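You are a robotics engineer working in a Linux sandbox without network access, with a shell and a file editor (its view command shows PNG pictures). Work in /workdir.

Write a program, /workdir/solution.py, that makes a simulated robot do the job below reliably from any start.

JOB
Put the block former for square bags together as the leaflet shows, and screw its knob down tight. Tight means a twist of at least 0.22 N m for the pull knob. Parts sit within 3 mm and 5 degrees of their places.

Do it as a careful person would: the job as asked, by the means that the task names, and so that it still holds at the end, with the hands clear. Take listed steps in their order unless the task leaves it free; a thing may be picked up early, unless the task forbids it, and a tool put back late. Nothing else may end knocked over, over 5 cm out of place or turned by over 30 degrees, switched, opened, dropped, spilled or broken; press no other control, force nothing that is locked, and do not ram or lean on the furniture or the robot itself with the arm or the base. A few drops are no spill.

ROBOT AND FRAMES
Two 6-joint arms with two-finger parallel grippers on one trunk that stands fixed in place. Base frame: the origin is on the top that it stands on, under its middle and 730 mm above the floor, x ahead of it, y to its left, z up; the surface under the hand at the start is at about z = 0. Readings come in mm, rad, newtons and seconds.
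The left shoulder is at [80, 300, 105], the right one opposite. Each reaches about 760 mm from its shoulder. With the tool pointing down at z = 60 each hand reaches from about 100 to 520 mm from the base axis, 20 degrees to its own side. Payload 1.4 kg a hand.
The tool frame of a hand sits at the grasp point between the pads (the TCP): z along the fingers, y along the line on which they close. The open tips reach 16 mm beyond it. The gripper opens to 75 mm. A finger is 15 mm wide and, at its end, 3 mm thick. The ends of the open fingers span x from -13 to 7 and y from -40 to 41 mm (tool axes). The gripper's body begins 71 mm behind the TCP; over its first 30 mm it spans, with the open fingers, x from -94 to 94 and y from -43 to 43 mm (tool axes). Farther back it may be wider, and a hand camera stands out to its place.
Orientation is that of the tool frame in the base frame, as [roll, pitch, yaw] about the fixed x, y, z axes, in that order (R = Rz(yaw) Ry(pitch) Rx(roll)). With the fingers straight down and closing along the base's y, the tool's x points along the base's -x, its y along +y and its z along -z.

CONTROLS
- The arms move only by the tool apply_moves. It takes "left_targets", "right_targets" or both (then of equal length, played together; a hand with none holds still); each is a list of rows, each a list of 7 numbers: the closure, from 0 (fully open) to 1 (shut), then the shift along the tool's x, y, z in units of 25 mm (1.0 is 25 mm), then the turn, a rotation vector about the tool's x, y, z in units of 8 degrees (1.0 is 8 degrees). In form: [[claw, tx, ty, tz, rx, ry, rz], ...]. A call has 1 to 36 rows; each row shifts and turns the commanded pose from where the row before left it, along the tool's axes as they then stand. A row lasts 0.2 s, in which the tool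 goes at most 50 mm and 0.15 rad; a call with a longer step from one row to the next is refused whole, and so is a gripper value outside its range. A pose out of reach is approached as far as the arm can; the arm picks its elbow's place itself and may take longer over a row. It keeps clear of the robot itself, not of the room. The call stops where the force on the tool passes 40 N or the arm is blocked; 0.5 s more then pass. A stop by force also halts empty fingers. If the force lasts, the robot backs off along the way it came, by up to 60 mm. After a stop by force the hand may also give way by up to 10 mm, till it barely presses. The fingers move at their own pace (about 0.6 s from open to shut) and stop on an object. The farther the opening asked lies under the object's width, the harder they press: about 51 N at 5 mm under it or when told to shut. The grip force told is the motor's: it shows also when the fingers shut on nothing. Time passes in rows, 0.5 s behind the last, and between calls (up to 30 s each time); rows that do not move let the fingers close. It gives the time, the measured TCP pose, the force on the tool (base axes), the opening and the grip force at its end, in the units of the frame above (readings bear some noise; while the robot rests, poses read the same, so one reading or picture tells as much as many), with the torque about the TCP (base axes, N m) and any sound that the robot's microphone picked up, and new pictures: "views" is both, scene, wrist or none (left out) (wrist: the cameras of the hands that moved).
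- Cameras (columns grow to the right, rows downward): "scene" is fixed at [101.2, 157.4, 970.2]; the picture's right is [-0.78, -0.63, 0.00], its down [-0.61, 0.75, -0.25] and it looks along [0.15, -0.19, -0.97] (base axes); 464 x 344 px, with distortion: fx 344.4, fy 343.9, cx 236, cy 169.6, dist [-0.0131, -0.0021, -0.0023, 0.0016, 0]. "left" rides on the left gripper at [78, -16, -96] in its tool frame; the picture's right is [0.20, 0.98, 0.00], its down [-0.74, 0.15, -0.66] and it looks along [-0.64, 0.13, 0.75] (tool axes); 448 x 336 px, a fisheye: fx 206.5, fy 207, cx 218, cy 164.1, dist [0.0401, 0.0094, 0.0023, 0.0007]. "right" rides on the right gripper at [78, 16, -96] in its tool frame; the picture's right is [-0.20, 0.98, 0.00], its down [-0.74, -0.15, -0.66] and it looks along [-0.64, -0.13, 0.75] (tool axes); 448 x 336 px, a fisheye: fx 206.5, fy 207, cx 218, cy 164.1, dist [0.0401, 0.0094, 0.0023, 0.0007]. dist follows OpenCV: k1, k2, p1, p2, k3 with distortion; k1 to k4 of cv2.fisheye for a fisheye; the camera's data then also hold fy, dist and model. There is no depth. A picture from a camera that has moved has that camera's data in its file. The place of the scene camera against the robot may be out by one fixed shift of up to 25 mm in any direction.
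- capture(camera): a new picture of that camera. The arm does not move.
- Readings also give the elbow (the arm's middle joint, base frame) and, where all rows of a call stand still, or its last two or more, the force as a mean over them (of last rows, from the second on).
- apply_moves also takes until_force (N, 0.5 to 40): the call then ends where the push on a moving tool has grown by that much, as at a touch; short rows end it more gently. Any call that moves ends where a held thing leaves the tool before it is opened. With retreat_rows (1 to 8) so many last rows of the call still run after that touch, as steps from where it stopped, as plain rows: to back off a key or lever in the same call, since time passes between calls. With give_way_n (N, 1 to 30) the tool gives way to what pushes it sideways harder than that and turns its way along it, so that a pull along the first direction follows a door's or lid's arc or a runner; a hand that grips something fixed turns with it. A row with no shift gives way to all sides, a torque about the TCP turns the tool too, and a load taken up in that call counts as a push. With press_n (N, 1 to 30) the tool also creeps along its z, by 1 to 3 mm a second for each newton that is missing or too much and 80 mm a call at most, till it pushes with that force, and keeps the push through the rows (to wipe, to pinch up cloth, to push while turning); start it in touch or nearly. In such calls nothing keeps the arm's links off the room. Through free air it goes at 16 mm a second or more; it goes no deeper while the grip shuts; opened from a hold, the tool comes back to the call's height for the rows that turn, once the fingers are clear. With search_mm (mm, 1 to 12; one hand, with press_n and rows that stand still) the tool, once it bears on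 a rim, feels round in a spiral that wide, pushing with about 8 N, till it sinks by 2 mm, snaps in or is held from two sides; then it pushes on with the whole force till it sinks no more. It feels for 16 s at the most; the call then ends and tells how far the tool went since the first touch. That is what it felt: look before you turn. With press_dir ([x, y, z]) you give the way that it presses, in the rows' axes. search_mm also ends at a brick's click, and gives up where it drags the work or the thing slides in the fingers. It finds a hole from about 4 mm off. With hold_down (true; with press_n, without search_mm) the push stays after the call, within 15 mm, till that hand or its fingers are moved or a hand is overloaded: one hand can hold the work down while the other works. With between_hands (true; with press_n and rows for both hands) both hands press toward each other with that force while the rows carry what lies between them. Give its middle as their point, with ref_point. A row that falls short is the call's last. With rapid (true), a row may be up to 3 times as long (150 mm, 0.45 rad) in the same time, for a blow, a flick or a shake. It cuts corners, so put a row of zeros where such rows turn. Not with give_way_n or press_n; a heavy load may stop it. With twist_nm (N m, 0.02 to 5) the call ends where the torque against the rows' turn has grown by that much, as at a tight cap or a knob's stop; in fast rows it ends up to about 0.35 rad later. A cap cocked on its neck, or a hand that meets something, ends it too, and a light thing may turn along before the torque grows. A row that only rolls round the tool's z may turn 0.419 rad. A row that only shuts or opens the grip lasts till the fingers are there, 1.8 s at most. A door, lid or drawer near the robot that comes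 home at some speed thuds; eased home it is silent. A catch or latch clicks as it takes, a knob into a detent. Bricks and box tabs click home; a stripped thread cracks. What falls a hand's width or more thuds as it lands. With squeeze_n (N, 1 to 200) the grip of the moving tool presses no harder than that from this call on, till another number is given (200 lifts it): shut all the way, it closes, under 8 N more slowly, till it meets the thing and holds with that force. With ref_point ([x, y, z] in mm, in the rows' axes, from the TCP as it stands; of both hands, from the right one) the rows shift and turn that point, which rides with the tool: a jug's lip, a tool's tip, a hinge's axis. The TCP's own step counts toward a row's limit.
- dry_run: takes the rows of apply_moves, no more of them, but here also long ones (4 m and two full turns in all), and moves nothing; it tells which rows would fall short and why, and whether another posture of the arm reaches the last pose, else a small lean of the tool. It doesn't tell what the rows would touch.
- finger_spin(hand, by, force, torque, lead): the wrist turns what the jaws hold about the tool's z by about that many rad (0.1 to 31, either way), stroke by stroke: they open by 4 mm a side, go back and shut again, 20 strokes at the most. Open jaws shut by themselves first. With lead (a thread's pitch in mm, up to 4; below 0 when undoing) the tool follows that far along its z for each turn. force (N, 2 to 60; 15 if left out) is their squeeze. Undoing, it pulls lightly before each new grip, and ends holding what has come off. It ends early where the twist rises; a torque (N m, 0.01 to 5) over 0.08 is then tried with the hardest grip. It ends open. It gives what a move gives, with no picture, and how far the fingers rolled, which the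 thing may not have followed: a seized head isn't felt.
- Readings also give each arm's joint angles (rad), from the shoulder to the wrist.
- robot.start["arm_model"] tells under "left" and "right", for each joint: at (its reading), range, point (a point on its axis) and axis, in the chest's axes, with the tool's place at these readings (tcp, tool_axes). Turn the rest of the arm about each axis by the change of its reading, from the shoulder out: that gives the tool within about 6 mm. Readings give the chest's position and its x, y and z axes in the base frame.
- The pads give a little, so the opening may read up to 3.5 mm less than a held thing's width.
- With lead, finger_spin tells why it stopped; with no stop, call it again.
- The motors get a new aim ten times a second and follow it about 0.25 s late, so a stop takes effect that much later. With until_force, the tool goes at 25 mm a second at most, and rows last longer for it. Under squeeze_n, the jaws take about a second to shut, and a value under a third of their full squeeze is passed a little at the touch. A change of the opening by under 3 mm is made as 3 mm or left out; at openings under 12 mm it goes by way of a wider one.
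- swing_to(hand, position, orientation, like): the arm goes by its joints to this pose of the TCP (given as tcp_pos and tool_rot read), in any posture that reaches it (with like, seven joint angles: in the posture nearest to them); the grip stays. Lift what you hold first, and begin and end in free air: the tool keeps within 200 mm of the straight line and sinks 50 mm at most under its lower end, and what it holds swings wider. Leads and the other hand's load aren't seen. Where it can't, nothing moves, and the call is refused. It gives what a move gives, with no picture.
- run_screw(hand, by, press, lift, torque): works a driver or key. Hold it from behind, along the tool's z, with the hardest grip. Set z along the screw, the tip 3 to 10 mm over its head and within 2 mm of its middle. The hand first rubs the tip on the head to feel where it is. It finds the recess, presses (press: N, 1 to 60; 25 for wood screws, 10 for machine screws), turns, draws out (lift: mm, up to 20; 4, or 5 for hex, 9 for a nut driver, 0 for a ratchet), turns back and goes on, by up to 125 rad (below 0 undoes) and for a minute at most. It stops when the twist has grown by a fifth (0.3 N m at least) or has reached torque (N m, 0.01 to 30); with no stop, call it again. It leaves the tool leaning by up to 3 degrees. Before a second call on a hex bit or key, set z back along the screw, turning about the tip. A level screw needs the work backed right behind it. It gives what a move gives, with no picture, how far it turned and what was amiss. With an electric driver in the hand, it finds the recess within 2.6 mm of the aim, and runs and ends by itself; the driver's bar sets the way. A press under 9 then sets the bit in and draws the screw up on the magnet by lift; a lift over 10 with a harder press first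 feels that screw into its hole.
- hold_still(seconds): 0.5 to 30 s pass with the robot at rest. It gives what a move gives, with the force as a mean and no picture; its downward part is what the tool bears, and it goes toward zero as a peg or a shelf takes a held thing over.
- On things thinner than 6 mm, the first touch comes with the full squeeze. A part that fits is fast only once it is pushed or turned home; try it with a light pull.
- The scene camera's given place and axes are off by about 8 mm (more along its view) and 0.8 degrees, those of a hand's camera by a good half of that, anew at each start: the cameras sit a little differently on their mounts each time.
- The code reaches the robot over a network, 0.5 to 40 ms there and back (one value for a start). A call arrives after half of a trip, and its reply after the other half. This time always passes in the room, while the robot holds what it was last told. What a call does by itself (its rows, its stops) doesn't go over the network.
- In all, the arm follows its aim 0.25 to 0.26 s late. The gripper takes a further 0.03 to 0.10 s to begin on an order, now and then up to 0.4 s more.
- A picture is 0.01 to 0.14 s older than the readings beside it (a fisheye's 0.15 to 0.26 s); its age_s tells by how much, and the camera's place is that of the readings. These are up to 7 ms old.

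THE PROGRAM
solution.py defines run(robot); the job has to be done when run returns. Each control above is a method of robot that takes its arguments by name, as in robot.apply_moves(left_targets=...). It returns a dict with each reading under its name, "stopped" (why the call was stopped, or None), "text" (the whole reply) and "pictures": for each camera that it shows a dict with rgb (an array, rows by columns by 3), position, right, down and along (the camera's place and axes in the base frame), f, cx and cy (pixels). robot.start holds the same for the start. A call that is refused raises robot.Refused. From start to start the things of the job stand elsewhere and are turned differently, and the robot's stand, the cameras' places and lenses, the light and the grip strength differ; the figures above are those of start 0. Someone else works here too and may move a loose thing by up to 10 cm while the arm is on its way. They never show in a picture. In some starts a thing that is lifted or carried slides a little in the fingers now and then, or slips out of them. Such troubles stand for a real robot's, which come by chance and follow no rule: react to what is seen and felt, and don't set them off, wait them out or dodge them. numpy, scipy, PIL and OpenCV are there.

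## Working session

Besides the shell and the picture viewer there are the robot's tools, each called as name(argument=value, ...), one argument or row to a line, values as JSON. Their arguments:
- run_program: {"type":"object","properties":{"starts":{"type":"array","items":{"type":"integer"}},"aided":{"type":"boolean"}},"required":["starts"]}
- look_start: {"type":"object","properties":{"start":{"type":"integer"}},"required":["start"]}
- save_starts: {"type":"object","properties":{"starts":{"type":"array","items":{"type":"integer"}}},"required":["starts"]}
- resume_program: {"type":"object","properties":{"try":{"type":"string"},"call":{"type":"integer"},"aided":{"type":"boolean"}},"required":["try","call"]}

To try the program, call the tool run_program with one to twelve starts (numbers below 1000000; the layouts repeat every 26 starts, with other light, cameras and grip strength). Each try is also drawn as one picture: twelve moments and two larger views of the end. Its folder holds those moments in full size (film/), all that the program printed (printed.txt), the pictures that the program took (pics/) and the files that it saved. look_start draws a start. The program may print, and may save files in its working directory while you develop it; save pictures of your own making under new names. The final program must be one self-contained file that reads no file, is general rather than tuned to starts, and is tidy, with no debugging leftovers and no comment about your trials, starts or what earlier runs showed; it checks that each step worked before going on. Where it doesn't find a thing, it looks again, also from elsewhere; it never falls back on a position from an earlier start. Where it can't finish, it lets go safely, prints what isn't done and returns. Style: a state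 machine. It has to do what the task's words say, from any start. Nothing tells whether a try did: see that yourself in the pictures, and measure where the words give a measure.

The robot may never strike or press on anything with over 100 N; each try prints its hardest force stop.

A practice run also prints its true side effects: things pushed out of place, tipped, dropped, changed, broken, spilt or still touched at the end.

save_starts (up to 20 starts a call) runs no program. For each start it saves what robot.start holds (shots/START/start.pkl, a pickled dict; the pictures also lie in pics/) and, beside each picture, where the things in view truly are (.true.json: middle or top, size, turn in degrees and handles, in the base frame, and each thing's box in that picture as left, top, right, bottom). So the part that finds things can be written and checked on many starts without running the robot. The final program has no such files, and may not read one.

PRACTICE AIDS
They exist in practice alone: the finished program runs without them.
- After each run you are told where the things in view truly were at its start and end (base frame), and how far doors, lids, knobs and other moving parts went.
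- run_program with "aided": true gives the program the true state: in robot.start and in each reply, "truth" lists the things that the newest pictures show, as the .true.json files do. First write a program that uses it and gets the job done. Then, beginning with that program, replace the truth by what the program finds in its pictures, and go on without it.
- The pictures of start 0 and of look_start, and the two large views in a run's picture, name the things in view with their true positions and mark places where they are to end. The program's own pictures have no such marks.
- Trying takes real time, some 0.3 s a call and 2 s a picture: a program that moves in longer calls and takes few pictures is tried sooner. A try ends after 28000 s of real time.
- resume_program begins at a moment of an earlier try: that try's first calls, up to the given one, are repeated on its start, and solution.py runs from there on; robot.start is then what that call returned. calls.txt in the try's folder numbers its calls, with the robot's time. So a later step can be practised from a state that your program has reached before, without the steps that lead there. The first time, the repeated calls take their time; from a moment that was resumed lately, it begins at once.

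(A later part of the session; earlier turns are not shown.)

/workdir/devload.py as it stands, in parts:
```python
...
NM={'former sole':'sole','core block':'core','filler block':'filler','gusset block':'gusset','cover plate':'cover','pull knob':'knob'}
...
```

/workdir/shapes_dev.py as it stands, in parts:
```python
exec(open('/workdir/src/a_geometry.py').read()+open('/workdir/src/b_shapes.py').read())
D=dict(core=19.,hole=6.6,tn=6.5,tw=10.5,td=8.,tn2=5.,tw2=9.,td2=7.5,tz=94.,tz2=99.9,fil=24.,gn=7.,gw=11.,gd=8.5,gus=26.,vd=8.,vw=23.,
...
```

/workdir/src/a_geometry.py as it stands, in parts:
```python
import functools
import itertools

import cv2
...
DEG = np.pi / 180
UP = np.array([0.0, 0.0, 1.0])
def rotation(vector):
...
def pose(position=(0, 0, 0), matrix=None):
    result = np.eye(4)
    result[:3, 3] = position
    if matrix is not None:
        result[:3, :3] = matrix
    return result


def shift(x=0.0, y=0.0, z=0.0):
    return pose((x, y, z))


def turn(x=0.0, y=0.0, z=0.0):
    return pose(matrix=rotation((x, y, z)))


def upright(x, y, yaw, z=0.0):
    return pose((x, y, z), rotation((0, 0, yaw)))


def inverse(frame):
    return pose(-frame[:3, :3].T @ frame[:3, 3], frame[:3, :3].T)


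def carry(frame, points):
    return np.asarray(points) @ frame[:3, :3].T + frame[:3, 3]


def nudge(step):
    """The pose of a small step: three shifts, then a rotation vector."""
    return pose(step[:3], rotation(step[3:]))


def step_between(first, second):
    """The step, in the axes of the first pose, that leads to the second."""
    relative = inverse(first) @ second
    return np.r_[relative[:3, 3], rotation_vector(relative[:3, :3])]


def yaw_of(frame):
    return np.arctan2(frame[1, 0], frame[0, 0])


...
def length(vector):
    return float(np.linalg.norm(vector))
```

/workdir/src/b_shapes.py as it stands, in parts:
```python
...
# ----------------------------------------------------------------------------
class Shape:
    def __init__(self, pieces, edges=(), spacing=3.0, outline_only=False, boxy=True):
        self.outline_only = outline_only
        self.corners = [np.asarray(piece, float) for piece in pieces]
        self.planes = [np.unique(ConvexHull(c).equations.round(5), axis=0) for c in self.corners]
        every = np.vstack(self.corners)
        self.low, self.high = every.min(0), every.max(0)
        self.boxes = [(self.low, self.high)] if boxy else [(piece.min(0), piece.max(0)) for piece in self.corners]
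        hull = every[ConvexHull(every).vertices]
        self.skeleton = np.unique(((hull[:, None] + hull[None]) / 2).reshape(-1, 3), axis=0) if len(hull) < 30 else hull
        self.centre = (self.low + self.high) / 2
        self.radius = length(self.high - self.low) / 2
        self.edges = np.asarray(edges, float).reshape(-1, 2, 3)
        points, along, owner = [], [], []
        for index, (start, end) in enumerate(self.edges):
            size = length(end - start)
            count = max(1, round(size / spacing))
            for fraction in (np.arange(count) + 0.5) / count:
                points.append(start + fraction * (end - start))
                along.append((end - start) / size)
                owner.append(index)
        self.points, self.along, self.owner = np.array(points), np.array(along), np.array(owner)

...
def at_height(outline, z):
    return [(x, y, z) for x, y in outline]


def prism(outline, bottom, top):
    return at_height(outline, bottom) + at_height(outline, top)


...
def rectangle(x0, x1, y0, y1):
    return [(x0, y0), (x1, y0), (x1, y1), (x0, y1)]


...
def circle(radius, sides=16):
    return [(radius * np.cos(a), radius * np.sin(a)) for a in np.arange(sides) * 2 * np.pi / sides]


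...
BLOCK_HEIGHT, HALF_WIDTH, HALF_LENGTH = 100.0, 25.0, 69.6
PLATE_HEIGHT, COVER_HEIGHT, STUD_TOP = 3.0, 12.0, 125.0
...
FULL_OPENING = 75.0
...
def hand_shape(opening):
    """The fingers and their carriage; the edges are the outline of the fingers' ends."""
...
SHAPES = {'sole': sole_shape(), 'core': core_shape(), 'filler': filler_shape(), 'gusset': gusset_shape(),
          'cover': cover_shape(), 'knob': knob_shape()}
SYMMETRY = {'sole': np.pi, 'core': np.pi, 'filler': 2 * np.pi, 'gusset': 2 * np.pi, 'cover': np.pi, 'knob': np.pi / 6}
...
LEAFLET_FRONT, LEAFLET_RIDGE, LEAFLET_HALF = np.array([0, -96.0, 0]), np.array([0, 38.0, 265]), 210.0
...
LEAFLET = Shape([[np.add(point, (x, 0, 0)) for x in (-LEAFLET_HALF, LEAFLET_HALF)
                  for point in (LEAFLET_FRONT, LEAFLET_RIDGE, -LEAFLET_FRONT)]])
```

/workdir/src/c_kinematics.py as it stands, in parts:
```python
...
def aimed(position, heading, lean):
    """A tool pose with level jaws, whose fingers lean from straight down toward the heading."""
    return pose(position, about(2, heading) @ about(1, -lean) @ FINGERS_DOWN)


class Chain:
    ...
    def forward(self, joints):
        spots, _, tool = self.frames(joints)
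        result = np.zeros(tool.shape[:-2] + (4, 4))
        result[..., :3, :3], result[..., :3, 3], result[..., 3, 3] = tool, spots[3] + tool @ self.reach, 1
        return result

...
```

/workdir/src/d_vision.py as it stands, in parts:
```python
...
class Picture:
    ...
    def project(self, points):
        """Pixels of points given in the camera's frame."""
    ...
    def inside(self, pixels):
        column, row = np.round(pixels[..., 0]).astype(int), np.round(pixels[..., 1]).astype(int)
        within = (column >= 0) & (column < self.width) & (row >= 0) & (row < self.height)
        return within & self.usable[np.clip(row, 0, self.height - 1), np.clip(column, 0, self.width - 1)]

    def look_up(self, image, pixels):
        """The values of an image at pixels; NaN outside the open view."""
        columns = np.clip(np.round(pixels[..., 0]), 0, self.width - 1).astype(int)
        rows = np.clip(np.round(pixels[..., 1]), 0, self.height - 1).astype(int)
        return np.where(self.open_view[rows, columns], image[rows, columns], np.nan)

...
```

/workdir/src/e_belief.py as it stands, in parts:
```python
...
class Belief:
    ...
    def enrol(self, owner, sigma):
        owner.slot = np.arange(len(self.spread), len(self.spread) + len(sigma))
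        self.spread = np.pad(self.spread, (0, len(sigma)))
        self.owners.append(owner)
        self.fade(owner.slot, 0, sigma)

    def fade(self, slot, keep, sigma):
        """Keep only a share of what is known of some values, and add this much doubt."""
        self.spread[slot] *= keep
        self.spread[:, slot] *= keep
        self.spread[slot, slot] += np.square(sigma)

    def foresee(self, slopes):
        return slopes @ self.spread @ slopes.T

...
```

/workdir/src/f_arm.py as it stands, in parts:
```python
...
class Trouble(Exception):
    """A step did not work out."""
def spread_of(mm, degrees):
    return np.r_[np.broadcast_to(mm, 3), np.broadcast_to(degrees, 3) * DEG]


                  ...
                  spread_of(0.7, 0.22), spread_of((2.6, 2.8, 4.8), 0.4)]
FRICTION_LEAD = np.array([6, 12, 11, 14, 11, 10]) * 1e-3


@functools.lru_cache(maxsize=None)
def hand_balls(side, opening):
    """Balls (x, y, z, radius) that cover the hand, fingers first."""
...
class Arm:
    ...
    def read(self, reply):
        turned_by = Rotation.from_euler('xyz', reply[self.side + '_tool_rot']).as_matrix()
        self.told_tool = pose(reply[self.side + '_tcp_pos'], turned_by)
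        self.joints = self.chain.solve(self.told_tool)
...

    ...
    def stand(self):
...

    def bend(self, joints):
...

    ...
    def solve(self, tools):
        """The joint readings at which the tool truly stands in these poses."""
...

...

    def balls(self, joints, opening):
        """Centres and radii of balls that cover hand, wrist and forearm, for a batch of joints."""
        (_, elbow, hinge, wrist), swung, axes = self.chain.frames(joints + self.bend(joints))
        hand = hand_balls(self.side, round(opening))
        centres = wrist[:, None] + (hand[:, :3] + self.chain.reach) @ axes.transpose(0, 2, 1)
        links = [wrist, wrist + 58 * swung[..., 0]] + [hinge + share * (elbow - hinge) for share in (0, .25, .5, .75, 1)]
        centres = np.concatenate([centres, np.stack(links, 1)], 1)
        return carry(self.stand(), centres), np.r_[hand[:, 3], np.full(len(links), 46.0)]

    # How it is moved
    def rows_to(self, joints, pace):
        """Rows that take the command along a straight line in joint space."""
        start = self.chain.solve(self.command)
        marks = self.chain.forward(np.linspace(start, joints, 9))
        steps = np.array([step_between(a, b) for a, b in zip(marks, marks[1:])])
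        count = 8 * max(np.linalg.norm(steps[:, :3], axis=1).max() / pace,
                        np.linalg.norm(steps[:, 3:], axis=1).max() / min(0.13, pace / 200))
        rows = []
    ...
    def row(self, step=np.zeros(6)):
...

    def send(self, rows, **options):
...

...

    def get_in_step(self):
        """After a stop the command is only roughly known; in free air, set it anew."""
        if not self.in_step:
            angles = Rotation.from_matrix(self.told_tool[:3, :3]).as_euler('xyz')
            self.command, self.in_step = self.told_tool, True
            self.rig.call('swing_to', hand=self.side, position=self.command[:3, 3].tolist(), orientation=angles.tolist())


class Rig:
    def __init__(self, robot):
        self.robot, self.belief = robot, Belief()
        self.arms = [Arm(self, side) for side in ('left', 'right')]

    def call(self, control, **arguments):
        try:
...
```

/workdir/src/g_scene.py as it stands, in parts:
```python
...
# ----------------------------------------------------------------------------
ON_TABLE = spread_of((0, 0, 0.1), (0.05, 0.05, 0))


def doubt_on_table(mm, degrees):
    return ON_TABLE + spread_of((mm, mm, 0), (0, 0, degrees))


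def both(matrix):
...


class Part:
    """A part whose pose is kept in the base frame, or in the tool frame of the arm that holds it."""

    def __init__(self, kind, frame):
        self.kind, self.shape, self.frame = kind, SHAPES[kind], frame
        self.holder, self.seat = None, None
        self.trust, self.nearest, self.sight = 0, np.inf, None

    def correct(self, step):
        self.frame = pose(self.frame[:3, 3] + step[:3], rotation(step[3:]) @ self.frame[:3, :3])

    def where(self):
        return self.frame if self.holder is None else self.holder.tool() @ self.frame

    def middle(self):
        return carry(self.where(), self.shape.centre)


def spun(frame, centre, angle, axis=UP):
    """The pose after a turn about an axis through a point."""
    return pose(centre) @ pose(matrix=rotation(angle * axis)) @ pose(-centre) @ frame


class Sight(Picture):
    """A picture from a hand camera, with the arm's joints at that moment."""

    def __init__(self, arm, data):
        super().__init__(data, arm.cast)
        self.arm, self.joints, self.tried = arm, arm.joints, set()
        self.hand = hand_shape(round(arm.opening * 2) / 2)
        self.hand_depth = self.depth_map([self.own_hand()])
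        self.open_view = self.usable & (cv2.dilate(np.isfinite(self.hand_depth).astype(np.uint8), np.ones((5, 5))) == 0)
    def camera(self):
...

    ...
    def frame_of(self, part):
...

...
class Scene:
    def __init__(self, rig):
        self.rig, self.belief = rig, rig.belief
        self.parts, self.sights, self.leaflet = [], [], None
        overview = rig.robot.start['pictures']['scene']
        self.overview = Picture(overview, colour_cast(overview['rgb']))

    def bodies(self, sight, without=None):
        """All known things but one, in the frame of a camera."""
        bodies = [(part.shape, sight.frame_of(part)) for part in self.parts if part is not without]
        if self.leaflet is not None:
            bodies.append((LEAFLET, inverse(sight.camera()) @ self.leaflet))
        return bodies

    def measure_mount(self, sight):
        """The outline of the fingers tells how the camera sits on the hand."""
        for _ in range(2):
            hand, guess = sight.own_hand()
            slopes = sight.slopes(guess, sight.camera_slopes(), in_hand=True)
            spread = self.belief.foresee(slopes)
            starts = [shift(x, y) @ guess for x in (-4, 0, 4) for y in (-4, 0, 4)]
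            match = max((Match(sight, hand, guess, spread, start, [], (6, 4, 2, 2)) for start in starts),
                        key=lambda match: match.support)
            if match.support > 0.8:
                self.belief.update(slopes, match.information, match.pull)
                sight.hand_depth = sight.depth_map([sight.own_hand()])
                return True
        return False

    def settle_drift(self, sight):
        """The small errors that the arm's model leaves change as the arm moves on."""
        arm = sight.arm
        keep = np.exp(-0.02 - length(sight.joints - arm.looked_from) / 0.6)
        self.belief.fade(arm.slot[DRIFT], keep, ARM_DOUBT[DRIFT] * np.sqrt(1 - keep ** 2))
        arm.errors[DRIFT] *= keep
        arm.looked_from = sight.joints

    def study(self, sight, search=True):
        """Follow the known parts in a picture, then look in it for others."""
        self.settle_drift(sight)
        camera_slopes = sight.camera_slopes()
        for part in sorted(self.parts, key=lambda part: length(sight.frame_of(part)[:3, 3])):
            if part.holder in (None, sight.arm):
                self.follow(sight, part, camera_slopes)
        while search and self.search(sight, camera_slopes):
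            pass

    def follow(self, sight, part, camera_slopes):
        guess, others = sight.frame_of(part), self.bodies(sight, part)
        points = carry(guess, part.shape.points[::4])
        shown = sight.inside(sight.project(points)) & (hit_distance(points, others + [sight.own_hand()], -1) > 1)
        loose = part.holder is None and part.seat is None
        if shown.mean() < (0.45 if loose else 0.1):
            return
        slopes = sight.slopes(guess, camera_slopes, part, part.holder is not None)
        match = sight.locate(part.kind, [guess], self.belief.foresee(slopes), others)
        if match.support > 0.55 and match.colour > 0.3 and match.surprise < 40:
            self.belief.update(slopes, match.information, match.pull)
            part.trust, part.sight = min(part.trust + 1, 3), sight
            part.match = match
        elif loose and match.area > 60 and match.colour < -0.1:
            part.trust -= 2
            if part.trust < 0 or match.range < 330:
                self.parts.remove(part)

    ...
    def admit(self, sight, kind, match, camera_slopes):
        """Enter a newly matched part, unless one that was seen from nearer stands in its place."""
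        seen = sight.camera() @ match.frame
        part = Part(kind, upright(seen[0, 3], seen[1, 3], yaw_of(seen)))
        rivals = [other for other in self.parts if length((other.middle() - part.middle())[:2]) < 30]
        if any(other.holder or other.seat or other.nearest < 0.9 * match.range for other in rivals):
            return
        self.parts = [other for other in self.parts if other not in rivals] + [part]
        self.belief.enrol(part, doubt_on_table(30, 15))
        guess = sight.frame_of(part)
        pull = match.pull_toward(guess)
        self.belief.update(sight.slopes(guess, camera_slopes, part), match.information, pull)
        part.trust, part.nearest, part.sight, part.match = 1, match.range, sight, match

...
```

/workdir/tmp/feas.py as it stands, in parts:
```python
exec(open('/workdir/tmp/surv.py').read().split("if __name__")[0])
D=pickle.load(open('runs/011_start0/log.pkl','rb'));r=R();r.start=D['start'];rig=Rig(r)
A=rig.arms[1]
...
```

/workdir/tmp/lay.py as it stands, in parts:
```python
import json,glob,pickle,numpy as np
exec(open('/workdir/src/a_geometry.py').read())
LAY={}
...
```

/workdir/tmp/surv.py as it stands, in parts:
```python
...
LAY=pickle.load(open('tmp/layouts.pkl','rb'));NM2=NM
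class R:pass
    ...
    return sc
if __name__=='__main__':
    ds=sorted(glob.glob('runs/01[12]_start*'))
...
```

```bash
cd /workdir && python - <<'E'
import re
s=open('src/a_geometry.py').read()
s=s.replace("import functools\nimport itertools\n","import collections\nimport functools\nimport itertools\n")
s+='''

def spun(frame, centre, angle, axis=UP):
    """The pose after a turn about an axis through a point."""
    return pose(centre) @ pose(matrix=rotation(angle * axis)) @ pose(-centre) @ frame


def line_of_poses(first, last, spacing):
    """Evenly spaced poses that lead from one pose to another."""
    step = step_between(first, last)
    count = max(1, int(np.ceil(max(length(step[:3]), 100 * length(step[3:])) / spacing)))
    return [first @ nudge(step * (index + 1) / count) for index in range(count)]
'''
open('src/a_geometry.py','w').write(s)

s=open('src/b_shapes.py').read()
s=s.replace("""        self.boxes = [(self.low, self.high)] if boxy else [(piece.min(0), piece.max(0)) for piece in self.corners]
""","""        self.boxes = [box(piece.min(0), piece.max(0)) for piece in ([every] if boxy else self.corners)]
""")
s=s.replace('''class Shape:
''','''def box(low, high):
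    """The six planes (outward normal, offset) that bound a box."""
    return np.c_[np.vstack([np.eye(3), -np.eye(3)]), np.r_[-np.asarray(high), low]]


class Shape:
''',1)
s+='''
# Where each part belongs on the sole, in the leaflet's order: the seat that it fits onto, how far
# it slides from first touch to its seat, and its play there (mm along and across the row, degrees)
Seat = collections.namedtuple('Seat', 'kind place anchor slide play')
SEATS = {
    'sole': Seat('sole', np.eye(4), None, 0.0, None),
    'core': Seat('core', shift(z=PLATE_HEIGHT), 'sole', STUD_TOP - PLATE_HEIGHT, (0.5, 0.5, 2.5)),
    'first filler': Seat('filler', upright(35.5, 0, 0, PLATE_HEIGHT), 'core', BLOCK_HEIGHT, (0.6, 0.6, 1.5)),
    'second filler': Seat('filler', upright(-35.5, 0, np.pi, PLATE_HEIGHT), 'core', BLOCK_HEIGHT, (0.6, 0.6, 1.5)),
    'first gusset': Seat('gusset', upright(57, 0, 0, PLATE_HEIGHT), 'first filler', BLOCK_HEIGHT, (0.6, 0.6, 1.5)),
    'second gusset': Seat('gusset', upright(-57, 0, np.pi, PLATE_HEIGHT), 'second filler', BLOCK_HEIGHT, (0.6, 0.6, 1.5)),
    'cover': Seat('cover', shift(z=PLATE_HEIGHT + BLOCK_HEIGHT), 'core', 22.0, (0.7, 0.7, 2.5)),
    'knob': Seat('knob', shift(z=PLATE_HEIGHT + BLOCK_HEIGHT + COVER_HEIGHT), 'cover', 10.0, (0.7, 0.7, 10.0))}
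'''
open('src/b_shapes.py','w').write(s)

s=open('src/e_belief.py').read()
s=s.replace('''    def foresee(''','''    def tie(self, slot, other, slopes, sigma):
        """From now on some values follow others, within this much play."""
        self.spread[slot] = slopes @ self.spread[other]
        self.spread[:, slot] = self.spread[:, other] @ slopes.T
        self.spread[np.ix_(slot, slot)] += sigma @ sigma.T

    def foresee(''')
open('src/e_belief.py','w').write(s)

s=open('src/f_arm.py').read()
old=s[s.index("    def balls("):s.index("    # How it is moved")]
new='''    def eased(self, tool):
        """Joints for a pose, leaning it outward as little as the joints' ranges call for."""
        outward = tool[:3, 3] - self.chain.base
        axis = np.cross(outward, UP) / length(outward[:2])
        joints = self.solve(np.array([spun(tool, tool[:3, 3], lean * DEG, axis) for lean in range(0, 62, 2)]))
        return joints[np.minimum(self.chain.slack(joints), 0.06).argmax()]

    def posture(self, bearing, radius, height, lean, roll=0.0):
        """Joints for a pose given round the arm's base; bearing and roll count toward the other arm."""
        heading = self.inward * bearing * DEG
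        spot = self.chain.base + (radius * np.cos(heading), radius * np.sin(heading), height)
        return self.solve(aimed(spot, heading + self.inward * roll * DEG, lean * DEG))

    def balls(self, joints, opening, load=None):
        """Centres and radii of balls that cover hand, load, wrist and forearm, for a batch of joints."""
        (_, elbow, hinge, wrist), swung, axes = self.chain.frames(joints + self.bend(joints))
        hand = hand_balls(self.side, round(opening))
        if load is not None:
            points = carry(load.frame, load.shape.points[::len(load.shape.points) // 70])
            hand = np.vstack([hand, np.c_[points, np.ones(len(points))]])
        centres = wrist[:, None] + (hand[:, :3] + self.chain.reach) @ axes.transpose(0, 2, 1)
        links = [wrist, wrist + 58 * swung[..., 0]] + [hinge + share * (elbow - hinge) for share in (0, .25, .5, .75, 1)]
        centres = np.concatenate([centres, np.stack(links, 1)], 1)
        return carry(self.stand(), centres), np.r_[hand[:, 3], np.full(len(links), 46.0)]

'''
s=s.replace(old,new)
old=s[s.index("    def follow("):s.index("    def get_in_step")]
new='''    def follow(self, path, pace=30.0, **options):
        low, high = self.chain.limits.T
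        rows = [row for joints in path for row in self.rows_to(np.clip(joints, low + 0.01, high - 0.01), pace)]
        return self.send(rows, **options)

    def glide(self, goal, learning=0.05, pace=12.0):
        """Command each joint as far beyond its goal as friction held it back before, and learn from the result."""
        before, middle = self.joints, self.lead.mean(0)
        way = np.sign(goal - before) * (np.abs(goal - before) > JOINT_TOLERANCE)
        ahead = (way > 0).astype(int), np.arange(6)
        resting = before + (self.chain.solve(self.command) - before + middle) / 2
        self.follow([np.where(way == 0, resting, goal + self.lead[ahead])], pace)
        stuck = (self.joints - before) * way < 0.0005
        missed = np.clip(goal - self.joints + 0.001 * way * stuck, -learning, learning)
        self.lead[ahead] = np.clip(self.lead[ahead] + missed * np.abs(way), -0.07, 0.07)
        self.lead[1 - ahead[0], ahead[1]] -= way * np.maximum(0.6 * FRICTION_LEAD - np.diff(self.lead, axis=0)[0], 0)

    def miss(self, goal, point):
        """How far, in mm, a point of the tool is from its goal; a degree of turn counts as a millimetre."""
        tool = self.tool()
        return max(length(carry(tool, point) - carry(goal, point)), length(step_between(tool, goal)[3:]) / DEG)

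    def settle(self, goal, tolerance, point=np.zeros(3)):
        joints = self.solve(goal)
        if self.chain.slack(joints) < 0.005:
            raise Trouble(f'a pose is out of reach for the {self.side} arm')
        for attempt in range(10):
            if self.miss(goal, point) < tolerance * (1 + attempt / 10):
                return
            self.glide(joints)

    def creep(self, poses, point=np.zeros(3), give=4.0):
        """Go through poses one by one; False if something held the hand back by more than it may give."""
        way = carry(poses[-1], point) - carry(self.tool(), point)
        leads = [self.lead.copy()] * 3
        for goal in poses:
            leads.append(self.lead.copy())
            self.glide(self.eased(goal), learning=0.003)
            if (carry(goal, point) - carry(self.tool(), point)) @ way > give * length(way):
                self.lead = leads[-3]
                return False
        return True

    def relax(self):
        """Stop pushing against whatever the hand has met."""
        self.follow([self.joints + self.lead.mean(0)])

    def set_opening(self, opening, **options):
        self.closure = 1 - opening / FULL_OPENING
        self.send([self.row()] * 2, **options)

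    def picture(self):
        return self.send([self.row()], views='wrist')['pictures'][self.side]

'''
s=s.replace(old,new)
s=s.replace("FRICTION_LEAD = np.array([6, 12, 11, 14, 11, 10]) * 1e-3\n","FRICTION_LEAD = np.array([6, 12, 11, 14, 11, 10]) * 1e-3\nJOINT_TOLERANCE = np.array([0.8, 0.8, 1.0, 1.3, 1.3, 3.0]) * 1e-3\n")
s=s.replace("""        self.arms = [Arm(self, side) for side in ('left', 'right')]
""","""        self.arms = [Arm(self, side) for side in ('left', 'right')]
        self.arms[0].other, self.arms[1].other = self.arms[::-1]
""")
open('src/f_arm.py','w').write(s)

s=open('src/g_scene.py').read()
s=s.replace('''def spun(frame, centre, angle, axis=UP):
    """The pose after a turn about an axis through a point."""
    return pose(centre) @ pose(matrix=rotation(angle * axis)) @ pose(-centre) @ frame


''','')
s=s.replace('''        self.parts, self.sights, self.leaflet = [], [], None
''','''        self.parts, self.seated, self.sights, self.leaflet = [], {}, [], None
        self.bare = np.zeros(TABLE_CELLS.shape[:2], bool)
        self.cluttered = ~self.bare
''')
s=s.replace('''ON_TABLE = spread_of((0, 0, 0.1), (0.05, 0.05, 0))
''','''ON_TABLE = spread_of((0, 0, 0.1), (0.05, 0.05, 0))
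IN_HAND = spread_of((2.0, 0.5, 2.0), (0.7, 2.0, 0.7))
TABLE_CELLS = np.stack(np.meshgrid(np.arange(-100, 900, 10.0), np.arange(-800, 800, 10.0), 0.0, indexing='ij'), -1)[:, :, 0]
CLUTTER_HEIGHT = 42.0
''')
s=s.replace('''            bodies.append((LEAFLET, inverse(sight.camera()) @ self.leaflet))
        return bodies
''','''            bodies.append((LEAFLET, inverse(sight.camera()) @ self.leaflet))
        other = sight.arm.other
        return bodies + [(hand_shape(round(other.opening)), inverse(sight.camera()) @ other.tool())]

    def loose(self, kind=None):
        return [part for part in self.parts if not part.holder and not part.seat and kind in (None, part.kind)]

    def look(self, arm, search=False):
        sight = Sight(arm, arm.picture())
        if arm.load:
            self.belief.fade(arm.load.slot, 1, IN_HAND)
        self.study(sight, search)
        return sight

    def take(self, part, arm):
        """The jaws have shut on a part, which squares it up between them."""
        frame = inverse(arm.tool()) @ part.frame
        nearest = frame[:3, np.abs(frame[1, :3]).argmax()]
        square = np.cross(nearest * np.sign(nearest[1]), (0, 1, 0))
        frame = pose(matrix=rotation(square)) @ frame
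        part.frame = shift(y=-carry(frame, part.shape.centre)[1]) @ frame
        self.seated.pop(part.seat, None)
        part.holder, part.seat, arm.load = arm, None, part
        self.belief.fade(part.slot, 0, 1.5 * IN_HAND)

    def let_go(self, arm, seat=None):
        """The part in the hand now stands on the table, or in the named seat."""
        part, arm.load = arm.load, None
        frame = part.where()
        part.holder, part.seat, part.nearest = None, seat, np.inf
        part.frame = upright(frame[0, 3], frame[1, 3], yaw_of(frame), SEATS[seat].place[2, 3] if seat else 0.0)
        self.belief.fade(part.slot, 0, doubt_on_table(6, 4))
        if seat:
            self.seated[seat] = part

    def jostle(self, mm, degrees):
        """The former may have been pushed as a whole, and its parts within their play."""
        self.belief.fade(self.seated['sole'].slot, 1, doubt_on_table(mm, degrees))
        for name, seat in SEATS.items():
            if name in self.seated and seat.anchor:
                part, anchor = self.seated[name], self.seated[seat.anchor]
                slopes = np.eye(6)
                slopes[:3, 3:] = np.cross(np.eye(3), part.frame[:3, 3] - anchor.frame[:3, 3]).T
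                play = spread_of((*seat.play[:2], 0.2), (0.15, 0.15, seat.play[2]))
                self.belief.tie(part.slot, anchor.slot, slopes, both(part.frame[:3, :3]) * play)

    def map_table(self):
        """Where no picture shows the bare table or a known part, something else may be lying."""
        for sight in [self.overview] + self.sights:
            pixels = sight.project(carry(inverse(sight.camera()), TABLE_CELLS))
            self.bare |= sight.inside(pixels) & (sight.look_up(sight.shares['table'], pixels) > 0.7)
        for part in self.loose():
            self.bare |= footprint_gap(part.shape, part.frame, TABLE_CELLS) < 25
        patches = cv2.morphologyEx(np.uint8(~self.bare), cv2.MORPH_OPEN, np.ones((5, 5)))
        self.cluttered = cv2.dilate(patches, np.ones((7, 7))) > 0

    def clutter_at(self, points):
        cells = np.round((points[..., :2] - TABLE_CELLS[0, 0, :2]) / 10).astype(int)
        cells = np.clip(cells, 0, np.array(self.cluttered.shape) - 1)
        return self.cluttered[cells[..., 0], cells[..., 1]]
''')
s=s.replace('''class Part:
''','''def footprint_gap(shape, frame, points):
    """How far, seen from above, points lie outside a shape's bounding box."""
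    local = carry(inverse(frame), points * (1, 1, 0) + UP * carry(frame, shape.centre)[2])
    return np.linalg.norm(np.maximum(np.maximum(shape.low - local, local - shape.high), 0), axis=-1)


class Part:
''',1)
old=s[s.index("        self.parts = [other for other in self.parts if other not in rivals] + [part]"):s.index("        guess = sight.frame_of(part)\n        pull")]
new='''        same = [other for other in rivals if other.kind == kind]
        if same:
            same[0].frame, part = part.frame, same[0]
            self.belief.fade(part.slot, 0, doubt_on_table(30, 15))
        else:
            self.belief.enrol(part, doubt_on_table(30, 15))
        self.parts = [other for other in self.parts if other not in rivals] + [part]
'''
s=s.replace(old,new)
open('src/g_scene.py','w').write(s)
E
cat > src/h_room.py <<'E'
# ----------------------------------------------------------------------------
# Keeping clear of things, and finding a way between them
# ----------------------------------------------------------------------------
MARGIN = 22.0
JOINT_TRAVEL = np.array([350, 400, 300, 170, 170, 110])
POST = [box((-50, -50, 0), (50, 50, 110)), box((-30, -30, 0), (30, 30, 1000))]


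def leaflet_planes():
    planes = LEAFLET.planes[0].copy()
    planes[:, 3] -= 12 + 35 * np.abs(planes[:, 0])
    return np.vstack([planes, (0, 0, 1, -LEAFLET_RIDGE[2] - 12)])


class Room:
    """What one arm has to keep clear of: convex bodies, the table and, if asked, the other arm."""

    def __init__(self, scene, arm, parts=None, extra=(), with_other=True):
        self.scene, self.arm = scene, arm
        parts = [part for part in scene.parts if part.holder is not arm] if parts is None else parts
        bodies = [planes @ inverse(part.where()) for part in parts for planes in part.shape.boxes]
        bodies += [box(each.chain.base - (50, 50, 0), each.chain.base + (50, 50, 150)) for each in scene.rig.arms]
        bodies += POST + [leaflet_planes() @ inverse(scene.leaflet)] + list(extra)
        self.planes = np.array(bodies, np.float32).transpose(1, 0, 2).reshape(-1, 4)
        self.other = arm.other.balls(arm.other.joints[None], arm.other.opening) if with_other else None

    def gaps(self, centres, radii):
        """The distance of each ball from the nearest body."""
        flat = centres.reshape(-1, 3).astype(np.float32)
        gaps = (self.planes[:, :3] @ flat.T + self.planes[:, 3:]).reshape(6, -1, len(flat)).max(0).min(0)
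        gaps = np.minimum(gaps, np.where(self.scene.clutter_at(flat), flat[:, 2] - CLUTTER_HEIGHT, np.inf))
        if self.other:
            gaps = np.minimum(gaps, (cdist(flat, self.other[0][0]) - self.other[1]).min(1) - 8)
        return gaps.reshape(centres.shape[:-1]) - radii

    def clearance(self, joints, opening, load=None):
        """For each set of joints: the gap to the nearest thing, and the height of the lowest point."""
        result = []
        for batch in np.array_split(joints, len(joints) // 300 + 1):
            centres, radii = self.arm.balls(batch, opening, load)
            heights = centres[..., 2] - radii
            gaps = np.minimum(self.gaps(centres, radii).min(1), heights[:, radii > 14].min(1))
            result.append(np.stack([gaps, heights.min(1)], 1))
        return np.vstack(result)

    def route(self, goal):
        """Postures that lead to the goal, over the parts' tops if that can be done."""
        arm = self.arm
        nodes = [arm.joints, goal]
        for tool in arm.tool(arm.joints), arm.tool(goal):
            inward = (arm.chain.base - tool[:3, 3]) * (1, 1, 0) / length((arm.chain.base - tool[:3, 3])[:2])
            nodes += [arm.eased(pose(up * UP + back * inward) @ tool) for up in (40, 90, 150, 200) for back in (0, up / 2)]
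        nodes += [arm.posture(bearing, radius, height, lean) for bearing in range(-80, 101, 20)
                  for radius, height, lean in ((200, 265, 30), (320, 265, 32), (200, 350, 45), (420, 270, 45))]
        nodes = np.array(nodes[:2] + [node for node in nodes[2:] if arm.chain.slack(node) > 0.03])
        for height, margin in ((STUD_TOP + 12, MARGIN), (50, MARGIN), (20, MARGIN / 2)):
            path = self.shortest_way(nodes, np.array([margin, height]))
            if path:
                return path
        raise Trouble(f'there is no free way for the {arm.side} arm')

    def shortest_way(self, nodes, wanted):
        """The wanted gap and height have to be kept, except close to the two ends, where less is there."""
        arm = self.arm
        ends = self.clearance(nodes[:2], arm.opening, arm.load) - (1.5, 4)
        spots = arm.chain.forward(nodes[:2])[:, :3, 3]

        def free(joints):
            away = cdist(arm.chain.forward(joints)[:, :3, 3], spots)[..., None]
            needed = np.minimum(wanted, (ends + away * (0.15, 0.45)).min(1))
            return (self.clearance(joints, arm.opening, arm.load) >= needed).all(1)

        nodes = nodes[free(nodes)]
        costs, checked = cdist(nodes * JOINT_TRAVEL, nodes * JOINT_TRAVEL) + 30, set()
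        while True:
            distances, previous = dijkstra(costs, indices=0, return_predecessors=True)
            if np.isinf(distances[1]):
                return None
            path = [1]
            while path[0]:
                path.insert(0, previous[path[0]])
            for edge in set(zip(path, path[1:])) - checked:
                if free(np.linspace(*nodes[list(edge)], int(costs[edge] / 14) + 2)).all():
                    checked.add(edge)
                else:
                    costs[edge] = costs[edge[::-1]] = np.inf
            if checked.issuperset(zip(path, path[1:])):
                return list(nodes[path[1:]])
E
cat > src/i_planner.py <<'E'
# ----------------------------------------------------------------------------
# Choosing grasps, the place to build, and places to set a part down in between
# ----------------------------------------------------------------------------
Grasp = collections.namedtuple('Grasp', 'tool width opening cost for_seat')
Move = collections.namedtuple('Move', 'part arm grasp seat spot')
RELAY_COST, BUILDING_GAP = 10.0, 42.0
FORMER = Shape([prism(rectangle(-HALF_LENGTH, HALF_LENGTH, -HALF_WIDTH, HALF_WIDTH), 0, STUD_TOP)])


def low_tips(lean, cant):
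    """The height of the grasp point at which the open fingers' tips just clear the table."""
    return 2.0 + 16.4 * np.cos(lean * DEG) + 5.8 * abs(np.sin(lean * DEG)) + 33 * abs(np.sin(cant * DEG))


@functools.lru_cache(maxsize=None)
def grasps_for(kind):
    """Ways to hold an upright part, in its own frame."""
    options = []
    if kind in ('core', 'filler', 'gusset'):
        outward = {'core': (0, 0), 'filler': (-2, 2), 'gusset': (2.5, 5)}[kind]
        shape = SHAPES[kind]
        for (heading, x), lean in itertools.product(zip((0, 180), outward), (-15, 0, 12, 24, 29, 35, 45, 55, 65)):
            options.append(((x, 0, 87), heading, lean, 0, 2 * HALF_WIDTH, abs(lean - 27) / 15, 20 < lean < 50))
        for heading, lean in itertools.product((90, -90), (35, 45, 55, 65)):
            y = -21 * np.sign(heading) if kind == 'gusset' else 0
            options.append(((0, y, 84), heading, lean, 0, shape.high[0] - shape.low[0], 3 + lean / 15, False))
    elif kind == 'sole':
        for heading, lean in itertools.product(range(0, 360, 90), (0, 12, 25, 37, 50)):
            options.append(((0, 0, 80), heading, lean, 0, 12.0, abs(lean - 20) / 20, True))
    elif kind == 'cover':
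        for heading, lean, x, cant in itertools.product((0, 180), (-15, 0, 10, 16, 22, 29, 36), (0, -40, 40), (0, -6, 6)):
            options.append(((x, 0, low_tips(lean, cant)), heading, lean, cant, 2 * HALF_WIDTH,
                            abs(lean - 18) / 12 + abs(x) / 20 + abs(cant), lean > 5 and x == cant == 0))
    else:
        for heading, lean in itertools.product(range(15, 360, 30), (14, 22, 30, 38)):
            options.append(((0, 0, 25), heading, lean, 0, 37.0, abs(lean - 18) / 12, lean < 35))
    return [Grasp(aimed(spot, heading * DEG, lean * DEG) @ turn(x=cant * DEG), width, min(width + spare, FULL_OPENING),
                  cost + extra, for_seat)
            for spot, heading, lean, cant, width, cost, for_seat in options for spare, extra in ((26, 0), (13, 3))]


def grasp_costs(room, frames, grasps, rise, approach=(25, 50)):
    """For each pose of a part and each grasp: how awkward it is for the hand to be there (inf: it cannot)."""
    arm, frames = room.arm, np.reshape(frames, (-1, 4, 4))
    costs = np.full((len(frames), len(grasps)), np.inf)
    for index, grasp in enumerate(grasps):
        tools = frames @ grasp.tool
        slack = np.minimum(arm.slack(tools), arm.slack(shift(z=rise) @ tools))
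        tools, able = tools[slack > 0.04], slack > 0.04
        if able.any():
            visited = [tools, shift(z=rise) @ tools] + [tools @ shift(z=-back) for back in approach]
            joints = arm.solve(np.concatenate(visited))
            gaps = room.clearance(np.nan_to_num(joints), grasp.opening)[:, 0].reshape(len(visited), -1).min(0)
            awkward = 25 * np.maximum(0.2 - slack[able], 0) + 0.5 * np.maximum(12 - gaps, 0)
            costs[able, index] = np.where(gaps > 2.5, grasp.cost + awkward, np.inf)
    return costs


def alike(kind):
    """The turns of a part that leave it as it is."""
    return np.array([turn(z=yaw) for yaw in np.arange(0, 6.28, SYMMETRY[kind])])


class Planner:
    def __init__(self, scene):
        self.scene, self.arms = scene, scene.rig.arms
        self.site, self.shunned = None, collections.Counter()

    def room(self, arm, without=None, **options):
        parts = [part for part in self.scene.parts if part is not without and not part.holder]
        return Room(self.scene, arm, parts, with_other=False, **options)

    def pick_costs(self, part, rooms=None):
        """The cost of each grasp of a part where it stands, for each arm."""
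        rooms = rooms or [self.room(arm, part) for arm in self.arms]
        costs = np.array([grasp_costs(room, part.frame, grasps_for(part.kind), 15)[0] for room in rooms])
        for (failed, arm, index), count in self.shunned.items():
            if failed is part:
                costs[self.arms.index(arm), index] += 3 * count
        return costs

    def seat_costs(self, name, sites, rooms):
        """The cost of bringing a part into its seat: by site, arm and grasp."""
        seat, sites = SEATS[name], np.reshape(sites, (-1, 4, 4))
        grasps = grasps_for(seat.kind)
        usable = [index for index, grasp in enumerate(grasps) if grasp.for_seat and (index % 2 == 0)]
        costs = np.full((len(sites), 2, len(grasps)), np.inf)
        frames = (sites @ seat.place)[:, None] @ alike(seat.kind)
        for side, room in enumerate(rooms):
            found = grasp_costs(room, frames, [grasps[index] for index in usable], seat.slide + 12, approach=(40,))
            costs[:, side, usable] = found.reshape(len(sites), -1, len(usable)).min(1)
        costs[..., 1::2] = costs[..., ::2]
        return costs

    @staticmethod
    def pairing(picks, seats):
        """The cheapest way to share out parts among seats, with a cost by site for each way."""
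        ways = list(itertools.permutations(range(len(picks)), len(seats)))
        totals = [sum(np.minimum((picks[index] + seat).min((1, 2)), seat.min((1, 2)) + RELAY_COST)
                      for index, seat in zip(way, seats)) for way in ways]
        return ways, np.array(totals)

    def site_gaps(self, sites, part):
        """How far a part stays from the former at each site."""
        outline = carry(part.frame, part.shape.points[::6])
        return np.array([footprint_gap(FORMER, site, outline).min() for site in sites])

    def choose_site(self):
        """Where to build: both hands can work there, and few parts have to be set down on the way."""
        scene, sole = self.scene, self.scene.loose('sole')[0]
        sites = np.array([upright(x, y, yaw * DEG) for x in range(150, 380, 25) for y in range(-100, 101, 25)
                          for yaw in range(45, 136, 15)
                          if all(230 < length((x, y, 0) - arm.chain.base) < 440 for arm in self.arms)])
        rooms = [Room(scene, arm, [], with_other=False) for arm in self.arms]
        outlines = carry(np.eye(4), FORMER.skeleton) @ sites[:, :3, :3].transpose(0, 2, 1) + sites[:, None, :3, 3]
        gaps = rooms[0].gaps(outlines + 50 * UP, 0).min(1)
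        sites, totals = sites[gaps > 45], 0.1 * np.maximum(110 - gaps[gaps > 45], 0)
        for kind in SHAPES:
            parts = scene.loose(kind)
            seats = [self.seat_costs(name, sites, rooms) for name, seat in SEATS.items() if seat.kind == kind]
            picks = [self.pick_costs(part, rooms) for part in parts]
            totals += self.pairing(picks, seats[:len(parts)])[1].min(0) if parts else seats[0].min((1, 2))
            for part in parts if kind != 'sole' else ():
                gaps = self.site_gaps(sites, part)
                totals += RELAY_COST * (gaps < BUILDING_GAP + 6) + 0.05 * np.maximum(80 - gaps, 0)
        if not np.isfinite(totals).any():
            raise Trouble('there is no room to build the former')
        self.site = sites[totals.argmin()]

    def in_the_way(self):
        """Loose parts that stand too near the site, or that the finished former would shut in."""
        found = []
        for part in self.scene.loose():
            rooms = [Room(self.scene, arm, [], [FORMER.boxes[0] @ inverse(self.site)], False) for arm in self.arms]
            if part.kind != 'sole' and (self.site_gaps([self.site], part)[0] < BUILDING_GAP
                                        or np.isinf(self.pick_costs(part, rooms).min())):
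                found.append(part)
        return found

    def free_spots(self, part):
        """Upright poses on the bare table, away from the site and from other things."""
        spots = np.array([(x, y, 0.0) for x in range(110, 520, 40) for y in range(-460, 461, 40)])
        size = length(part.shape.high[:2])
        room = self.room(self.arms[0], part, extra=[FORMER.boxes[0] @ inverse(self.site)])
        gaps = np.minimum(room.gaps(spots + 8 * UP, size), footprint_gap(FORMER, self.site, spots) - size - BUILDING_GAP + 10)
        around = spots[:, None] + np.array(at_height(circle(size + 10, 8), 0))
        spots = spots[(gaps > 28) & ~self.scene.clutter_at(around).any(1)]
        return np.array([upright(x, y, yaw) for x, y, _ in spots for yaw in np.arange(0, 6.28, 30 * DEG)])

    def relay(self, part, picks, seats):
        """A move to a free spot from which the part can go into its seat, or at least be taken better."""
        grasps, frames = grasps_for(part.kind), self.free_spots(part)
        rooms = [self.room(arm, part, extra=[FORMER.boxes[0] @ inverse(self.site)]) for arm in self.arms]

        def through(costs, count):
            choices = [(side, index) for side in (0, 1) for index in np.argsort(costs[side])[:count]
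                       if np.isfinite(costs[side, index])]
            return choices, np.array([grasp_costs(rooms[side], frames, [grasps[index]], 15)[:, 0] + costs[side, index]
                                      for side, index in choices])

        (choices, first), (_, second) = through(picks, 6), through(seats, 6)
        if not (choices and len(second) and len(frames)):
            return None
        travel = np.linalg.norm(frames[:, :2, 3] - part.frame[:2, 3], axis=1) + np.linalg.norm(frames[:, :2, 3] - self.site[:2, 3], axis=1)
        totals = first + np.minimum(second.min(0), 3 * RELAY_COST) + travel / 150
        choice, spot = np.unravel_index(totals.argmin(), totals.shape)
        side, index = choices[choice]
        return Move(part, self.arms[side], grasps[index], None, frames[spot]) if np.isfinite(totals.min()) else None

    def free_seats(self, kind):
        return [name for name, seat in SEATS.items() if seat.kind == kind and name not in self.scene.seated]

    def move_aside(self, part):
        rooms = [Room(self.scene, arm, [], with_other=False) for arm in self.arms]
        seats = np.min([self.seat_costs(name, self.site, rooms)[0] for name in self.free_seats(part.kind)], 0)
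        return self.relay(part, self.pick_costs(part), seats)

    def next_move(self, kind):
        """The best move toward seating a part of this kind."""
        scene = self.scene
        for part in self.in_the_way():
            move = self.move_aside(part)
            if move:
                return move
        parts, names = scene.loose(kind), self.free_seats(kind)
        picks = [self.pick_costs(part) for part in parts]
        rooms = [self.room(arm, parts[0] if kind == 'sole' else None) for arm in self.arms]
        seats = [self.seat_costs(name, self.site, rooms) for name in names]
        ways, totals = self.pairing(picks, seats[:len(parts)])
        pairs = sorted(zip(ways[totals.argmin()], range(len(names))), key=lambda pair: (picks[pair[0]] + seats[pair[1]]).min())
        for index, place in pairs:
            part, costs = parts[index], picks[index] + seats[place][0]
            if costs.min() < seats[place].min() + 1.5 * RELAY_COST:
                side, grasp = np.unravel_index(costs.argmin(), costs.shape)
                return Move(part, self.arms[side], grasps_for(kind)[grasp], names[place], None)
            move = self.relay(part, picks[index], seats[place][0])
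            if move:
                return move
        for other in sorted(scene.loose(), key=lambda other: length(other.middle() - parts[0].middle()))[1:3]:
            move = self.move_aside(other)
            if move:
                return move
        raise Trouble(f'the {kind} cannot be taken')
E
cat > tmp/plan.py <<'E'
exec(open('/workdir/tmp/surv.py').read().split("if __name__")[0])
D=pickle.load(open('runs/011_start0/log.pkl','rb'))
def make(s):
    r=R();r.start=D['start'];rig=Rig(r);sc=Scene(rig)
    for a in rig.arms:a.joints=a.posture(-35,230,335,42)
    sc.cluttered[:]=False
    for t in LAY[s]:
        F=upright(*t['centre'][:2],t['yaw']*DEG)
        if t['name']=='leaflet':sc.leaflet=F
        elif t['name'] in NM:p=Part(NM[t['name']],F);rig.belief.enrol(p,doubt_on_table(1,1));sc.parts.append(p)
        else:sc.cluttered|=(np.abs(carry(inverse(F),TABLE_CELLS))[...,:2]<(135,105)).all(-1)
    return rig,sc
def desc(g):
    z=g.tool[:3,2];return 'l%.0f%s%s'%(np.degrees(np.arccos(-z[2])),'x' if abs(g.tool[0,1])>.7 else '','n' if g.opening-g.width<14 else '')
def go(s):
    rig,sc=make(s);P=Planner(sc);t=time.time();out=[]
    try:
        P.choose_site();out.append('site %s %.0f (%.1fs)'%(P.site[:2,3],yaw_of(P.site)/DEG,time.time()-t))
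        for _ in range(25):
            todo=[x.kind for n,x in SEATS.items() if n not in sc.seated]
            if not todo:break
            m=P.next_move(todo[0]);c=P.pick_costs(m.part)[rig.arms.index(m.arm),[g is m.grasp for g in grasps_for(m.part.kind)].index(True)]
            out.append('%s%s:%s%s c%.0f'%('' if m.seat else 'RELAY ',m.part.kind[:3],m.arm.side[0],desc(m.grasp),c))
            if m.seat:m.part.frame=P.site@SEATS[m.seat].place;m.part.seat=m.seat;sc.seated[m.seat]=m.part
            else:m.part.frame=m.spot
    except Trouble as e:out.append('TROUBLE '+str(e))
    print(s,' | '.join(out),'%.0fs'%(time.time()-t),flush=True)
if __name__=='__main__':
    from multiprocessing import Pool
    Pool(2).map(go,[int(a) for a in sys.argv[1:]] or range(26),1)
E
time OMP_NUM_THREADS=1 python tmp/plan.py 0 1
```

```text
0 site [175. -25.] 90 (10.2s) | sol:ll25 c0 | cor:ll29 c0 | fil:ll29 c0 | fil:ll24 c0 | gus:ll29 c0 | gus:rl24 c1 | cov:rl16 c0 | kno:ll14 c0 28s
1 site [200.  50.] 75 (10.3s) | sol:ll25 c0 | cor:rl29 c0 | fil:rl29 c0 | fil:ll29 c0 | gus:rl29 c0 | gus:ll24 c1 | cov:ll10 c5 | kno:rl14x c0 29s
real	0m30.055s
user	0m57.524s
sys	0m0.127s
```

```bash
cd /workdir && time OMP_NUM_THREADS=1 python tmp/plan.py
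```

```text
0 site [175. -25.] 90 (11.2s) | sol:ll25 c0 | cor:ll29 c0 | fil:ll29 c0 | fil:ll24 c0 | gus:ll29 c0 | gus:rl24 c1 | cov:rl16 c0 | kno:ll14 c0 29s
1 site [200.  50.] 75 (11.4s) | sol:ll25 c0 | cor:rl29 c0 | fil:rl29 c0 | fil:ll29 c0 | gus:rl29 c0 | gus:ll24 c1 | cov:ll10 c5 | kno:rl14x c0 31s
2 site [250.  75.] 105 (11.5s) | sol:ll25 c0 | cor:ll29 c0 | fil:ll29 c0 | fil:ll29 c0 | gus:rl29 c0 | gus:ll24 c3 | cov:rl22 c0 | kno:ll14 c0 30s
3 site [250.  25.] 90 (10.8s) | sol:ll25 c0 | cor:ll29 c0 | fil:ll29 c0 | fil:rl29 c0 | gus:rl29 c0 | RELAY gus:rl24 c0 | gus:ll24 c0 | cov:rl16 c0 | kno:ll14x c0 33s
5 site [175.  25.] 90 (7.5s) | RELAY gus:ll29 c0 | sol:ll25 c0 | cor:ll29 c0 | fil:ll29 c0 | fil:ll29 c0 | gus:ll29 c0 | gus:ll29 c0 | cov:ll16 c0 | kno:ll14x c0 29s
4 site [175. -75.] 90 (11.1s) | RELAY kno:ll22x c0 | sol:rl25 c0 | RELAY cor:rl35x c5 | cor:rl29 c0 | fil:rl24 c1 | fil:rl45 c2 | gus:rl29 c0 | gus:ll29 c0 | cov:rl16 c0 | kno:ll14 c0 36s
6 site [175. -75.] 90 (10.9s) | RELAY cov:rl16 c0 | sol:ll25 c0 | cor:ll29 c1 | fil:ll29 c0 | fil:rl29 c0 | gus:rl29 c0 | gus:ll29 c0 | cov:rl16 c0 | kno:ll14 c0 34s
7 site [175.  50.] 90 (11.4s) | RELAY gus:ll29 c0 | sol:ll25 c0 | RELAY cor:ll0 c2 | cor:ll29 c0 | fil:rl29 c0 | fil:ll29 c0 | gus:ll29 c0 | gus:rl29 c0 | cov:rl16 c0 | kno:ll14x c0 38s
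8 site [150. -50.] 90 (12.2s) | sol:ll25 c0 | cor:ll29 c0 | fil:ll29 c0 | fil:ll24 c2 | gus:ll29 c0 | RELAY gus:rl29 c0 | gus:ll29 c0 | RELAY cov:rl0 c4 | cov:rl16 c0 | kno:ll14 c0 38s
9 site [200.   0.] 90 (12.0s) | sol:ll25 c0 | cor:ll29 c0 | fil:rl29 c0 | RELAY fil:ll29 c0 | fil:rl29 c0 | gus:rl24 c2 | gus:rl24 c4 | cov:rl16 c0 | kno:ll14x c0 35s
10 site [300.  50.] 90 (12.3s) | sol:ll25 c0 | cor:ll29 c0 | fil:ll29 c0 | fil:rl29 c0 | gus:rl29 c0 | gus:ll29 c6 | cov:rl22 c0 | kno:ll14x c0 33s
11 site [200.  50.] 90 (11.8s) | sol:ll25 c0 | cor:ll29 c5 | fil:ll29 c0 | fil:rl24 c2 | gus:ll29 c0 | gus:rl29 c3 | cov:ll16 c0 | TROUBLE the knob cannot be taken 43s
12 site [ 200. -100.] 120 (10.7s) | sol:ll25 c0 | cor:ll29 c0 | fil:ll29 c0 | fil:ll24 c2 | gus:ll29 c0 | gus:ll29 c0 | cov:ll16 c0 | kno:ll22 c0 31s
13 site [225. 100.] 75 (12.6s) | RELAY cor:ll29 c0 | sol:ll25 c0 | cor:rl29 c0 | fil:rl29 c0 | fil:ll29 c0 | gus:ll29 c0 | gus:rl29 c0 | cov:rl22 c0 | kno:ll14 c0 34s
14 site [350.  25.] 45 (11.5s) | sol:ll25 c0 | cor:rl29 c0 | fil:rl29 c0 | RELAY fil:ll29 c0 | fil:rl29 c0 | gus:rl29 c0 | RELAY gus:ll24 c0 | gus:rl29 c0 | cov:rl22 c0 | kno:ll22 c0 37s
15 site [150.  75.] 105 (12.2s) | sol:ll25 c0 | cor:ll29 c0 | fil:rl29 c0 | fil:rl29 c0 | gus:rl29 c0 | gus:ll24 c3 | cov:rl16 c0 | kno:ll14 c0 32s
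16 site [200. -25.] 105 (12.4s) | sol:ll25 c0 | cor:ll29 c0 | fil:ll29 c0 | fil:ll29 c0 | gus:ll29 c0 | gus:ll24 c3 | cov:rl22 c0 | kno:rl14 c0 31s
17 site [275.  50.] 120 (10.1s) | sol:ll25 c0 | cor:ll29 c0 | fil:ll29 c0 | RELAY fil:ll55 c2 | fil:ll24 c3 | gus:ll29 c0 | RELAY gus:rl35 c1 | gus:ll29 c0 | cov:ll16 c0 | kno:ll14 c0 33s
18 site [225. -75.] 120 (10.2s) | sol:ll25 c0 | cor:ll29 c0 | fil:ll29 c0 | fil:ll29 c0 | gus:ll29 c0 | gus:ll29 c0 | cov:ll16 c0 | TROUBLE the knob cannot be taken 41s
19 site [225. -75.] 120 (10.0s) | sol:ll25 c0 | cor:ll29 c0 | fil:ll29 c0 | fil:ll29 c2 | gus:ll29 c0 | RELAY gus:ll65 c3 | gus:ll29 c4 | cov:ll29 c1 | kno:ll22 c0 33s
20 site [200.   0.] 105 (12.6s) | sol:ll25 c0 | cor:rl29 c0 | fil:rl29 c0 | fil:ll24 c4 | gus:ll29 c0 | gus:ll29 c0 | cov:rl22n c8 | kno:ll14 c0 36s
21 site [175.  75.] 90 (12.1s) | RELAY fil:ll24 c0 | sol:ll25 c0 | cor:ll29 c0 | fil:rl29 c0 | fil:ll29 c0 | gus:rl29 c0 | gus:ll24 c1 | cov:ll16 c0 | kno:ll14x c0 37s
22 site [150.  75.] 105 (12.1s) | sol:ll25x c0 | cor:ll29 c0 | fil:rl29 c0 | fil:ll29 c0 | gus:rl29 c0 | RELAY gus:rl29 c0 | gus:ll29 c0 | cov:rl16 c0 | kno:ll14x c0 36s
23 site [275. -25.] 90 (12.1s) | sol:rl25x c0 | cor:ll29 c0 | fil:ll24 c3 | fil:ll24 c4 | gus:ll29 c0 | gus:rl29 c0 | cov:rl16 c0 | kno:ll14x c0 32s
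24 site [325.  50.] 90 (11.3s) | sol:ll25 c0 | cor:rl35 c1 | fil:rl29 c0 | RELAY fil:ll24 c0 | fil:ll29 c0 | RELAY gus:rl29 c0 | gus:ll29 c0 | RELAY gus:rl29 c0 | gus:ll29 c0 | cov:rl22 c2 | kno:rl22 c0 39s
25 site [375.   0.] 75 (12.0s) | sol:ll25x c0 | RELAY cor:rl65 c3 | cor:rl35 c1 | fil:rl29 c0 | fil:ll45 c1 | RELAY gus:rl12 c1 | gus:rl29 c0 | RELAY kno:ll14x c0 | RELAY kno:ll14x c0 | RELAY kno:ll14x c0 | RELAY kno:ll14x c0 | RELAY kno:ll14x c0 | RELAY kno:ll14x c0 | RELAY kno:ll14x c0 | RELAY kno:ll14x c0 | RELAY kno:ll14x c0 | RELAY kno:ll14x c0 | RELAY kno:ll14x c0 | RELAY kno:ll14x c0 | RELAY kno:ll14x c0 | RELAY kno:ll14x c0 | RELAY kno:ll14x c0 | RELAY kno:ll14x c0 | RELAY kno:ll14x c0 | RELAY kno:ll14x c0 102s
real	8m37.549s
user	16m1.418s
sys	0m0.896s
```

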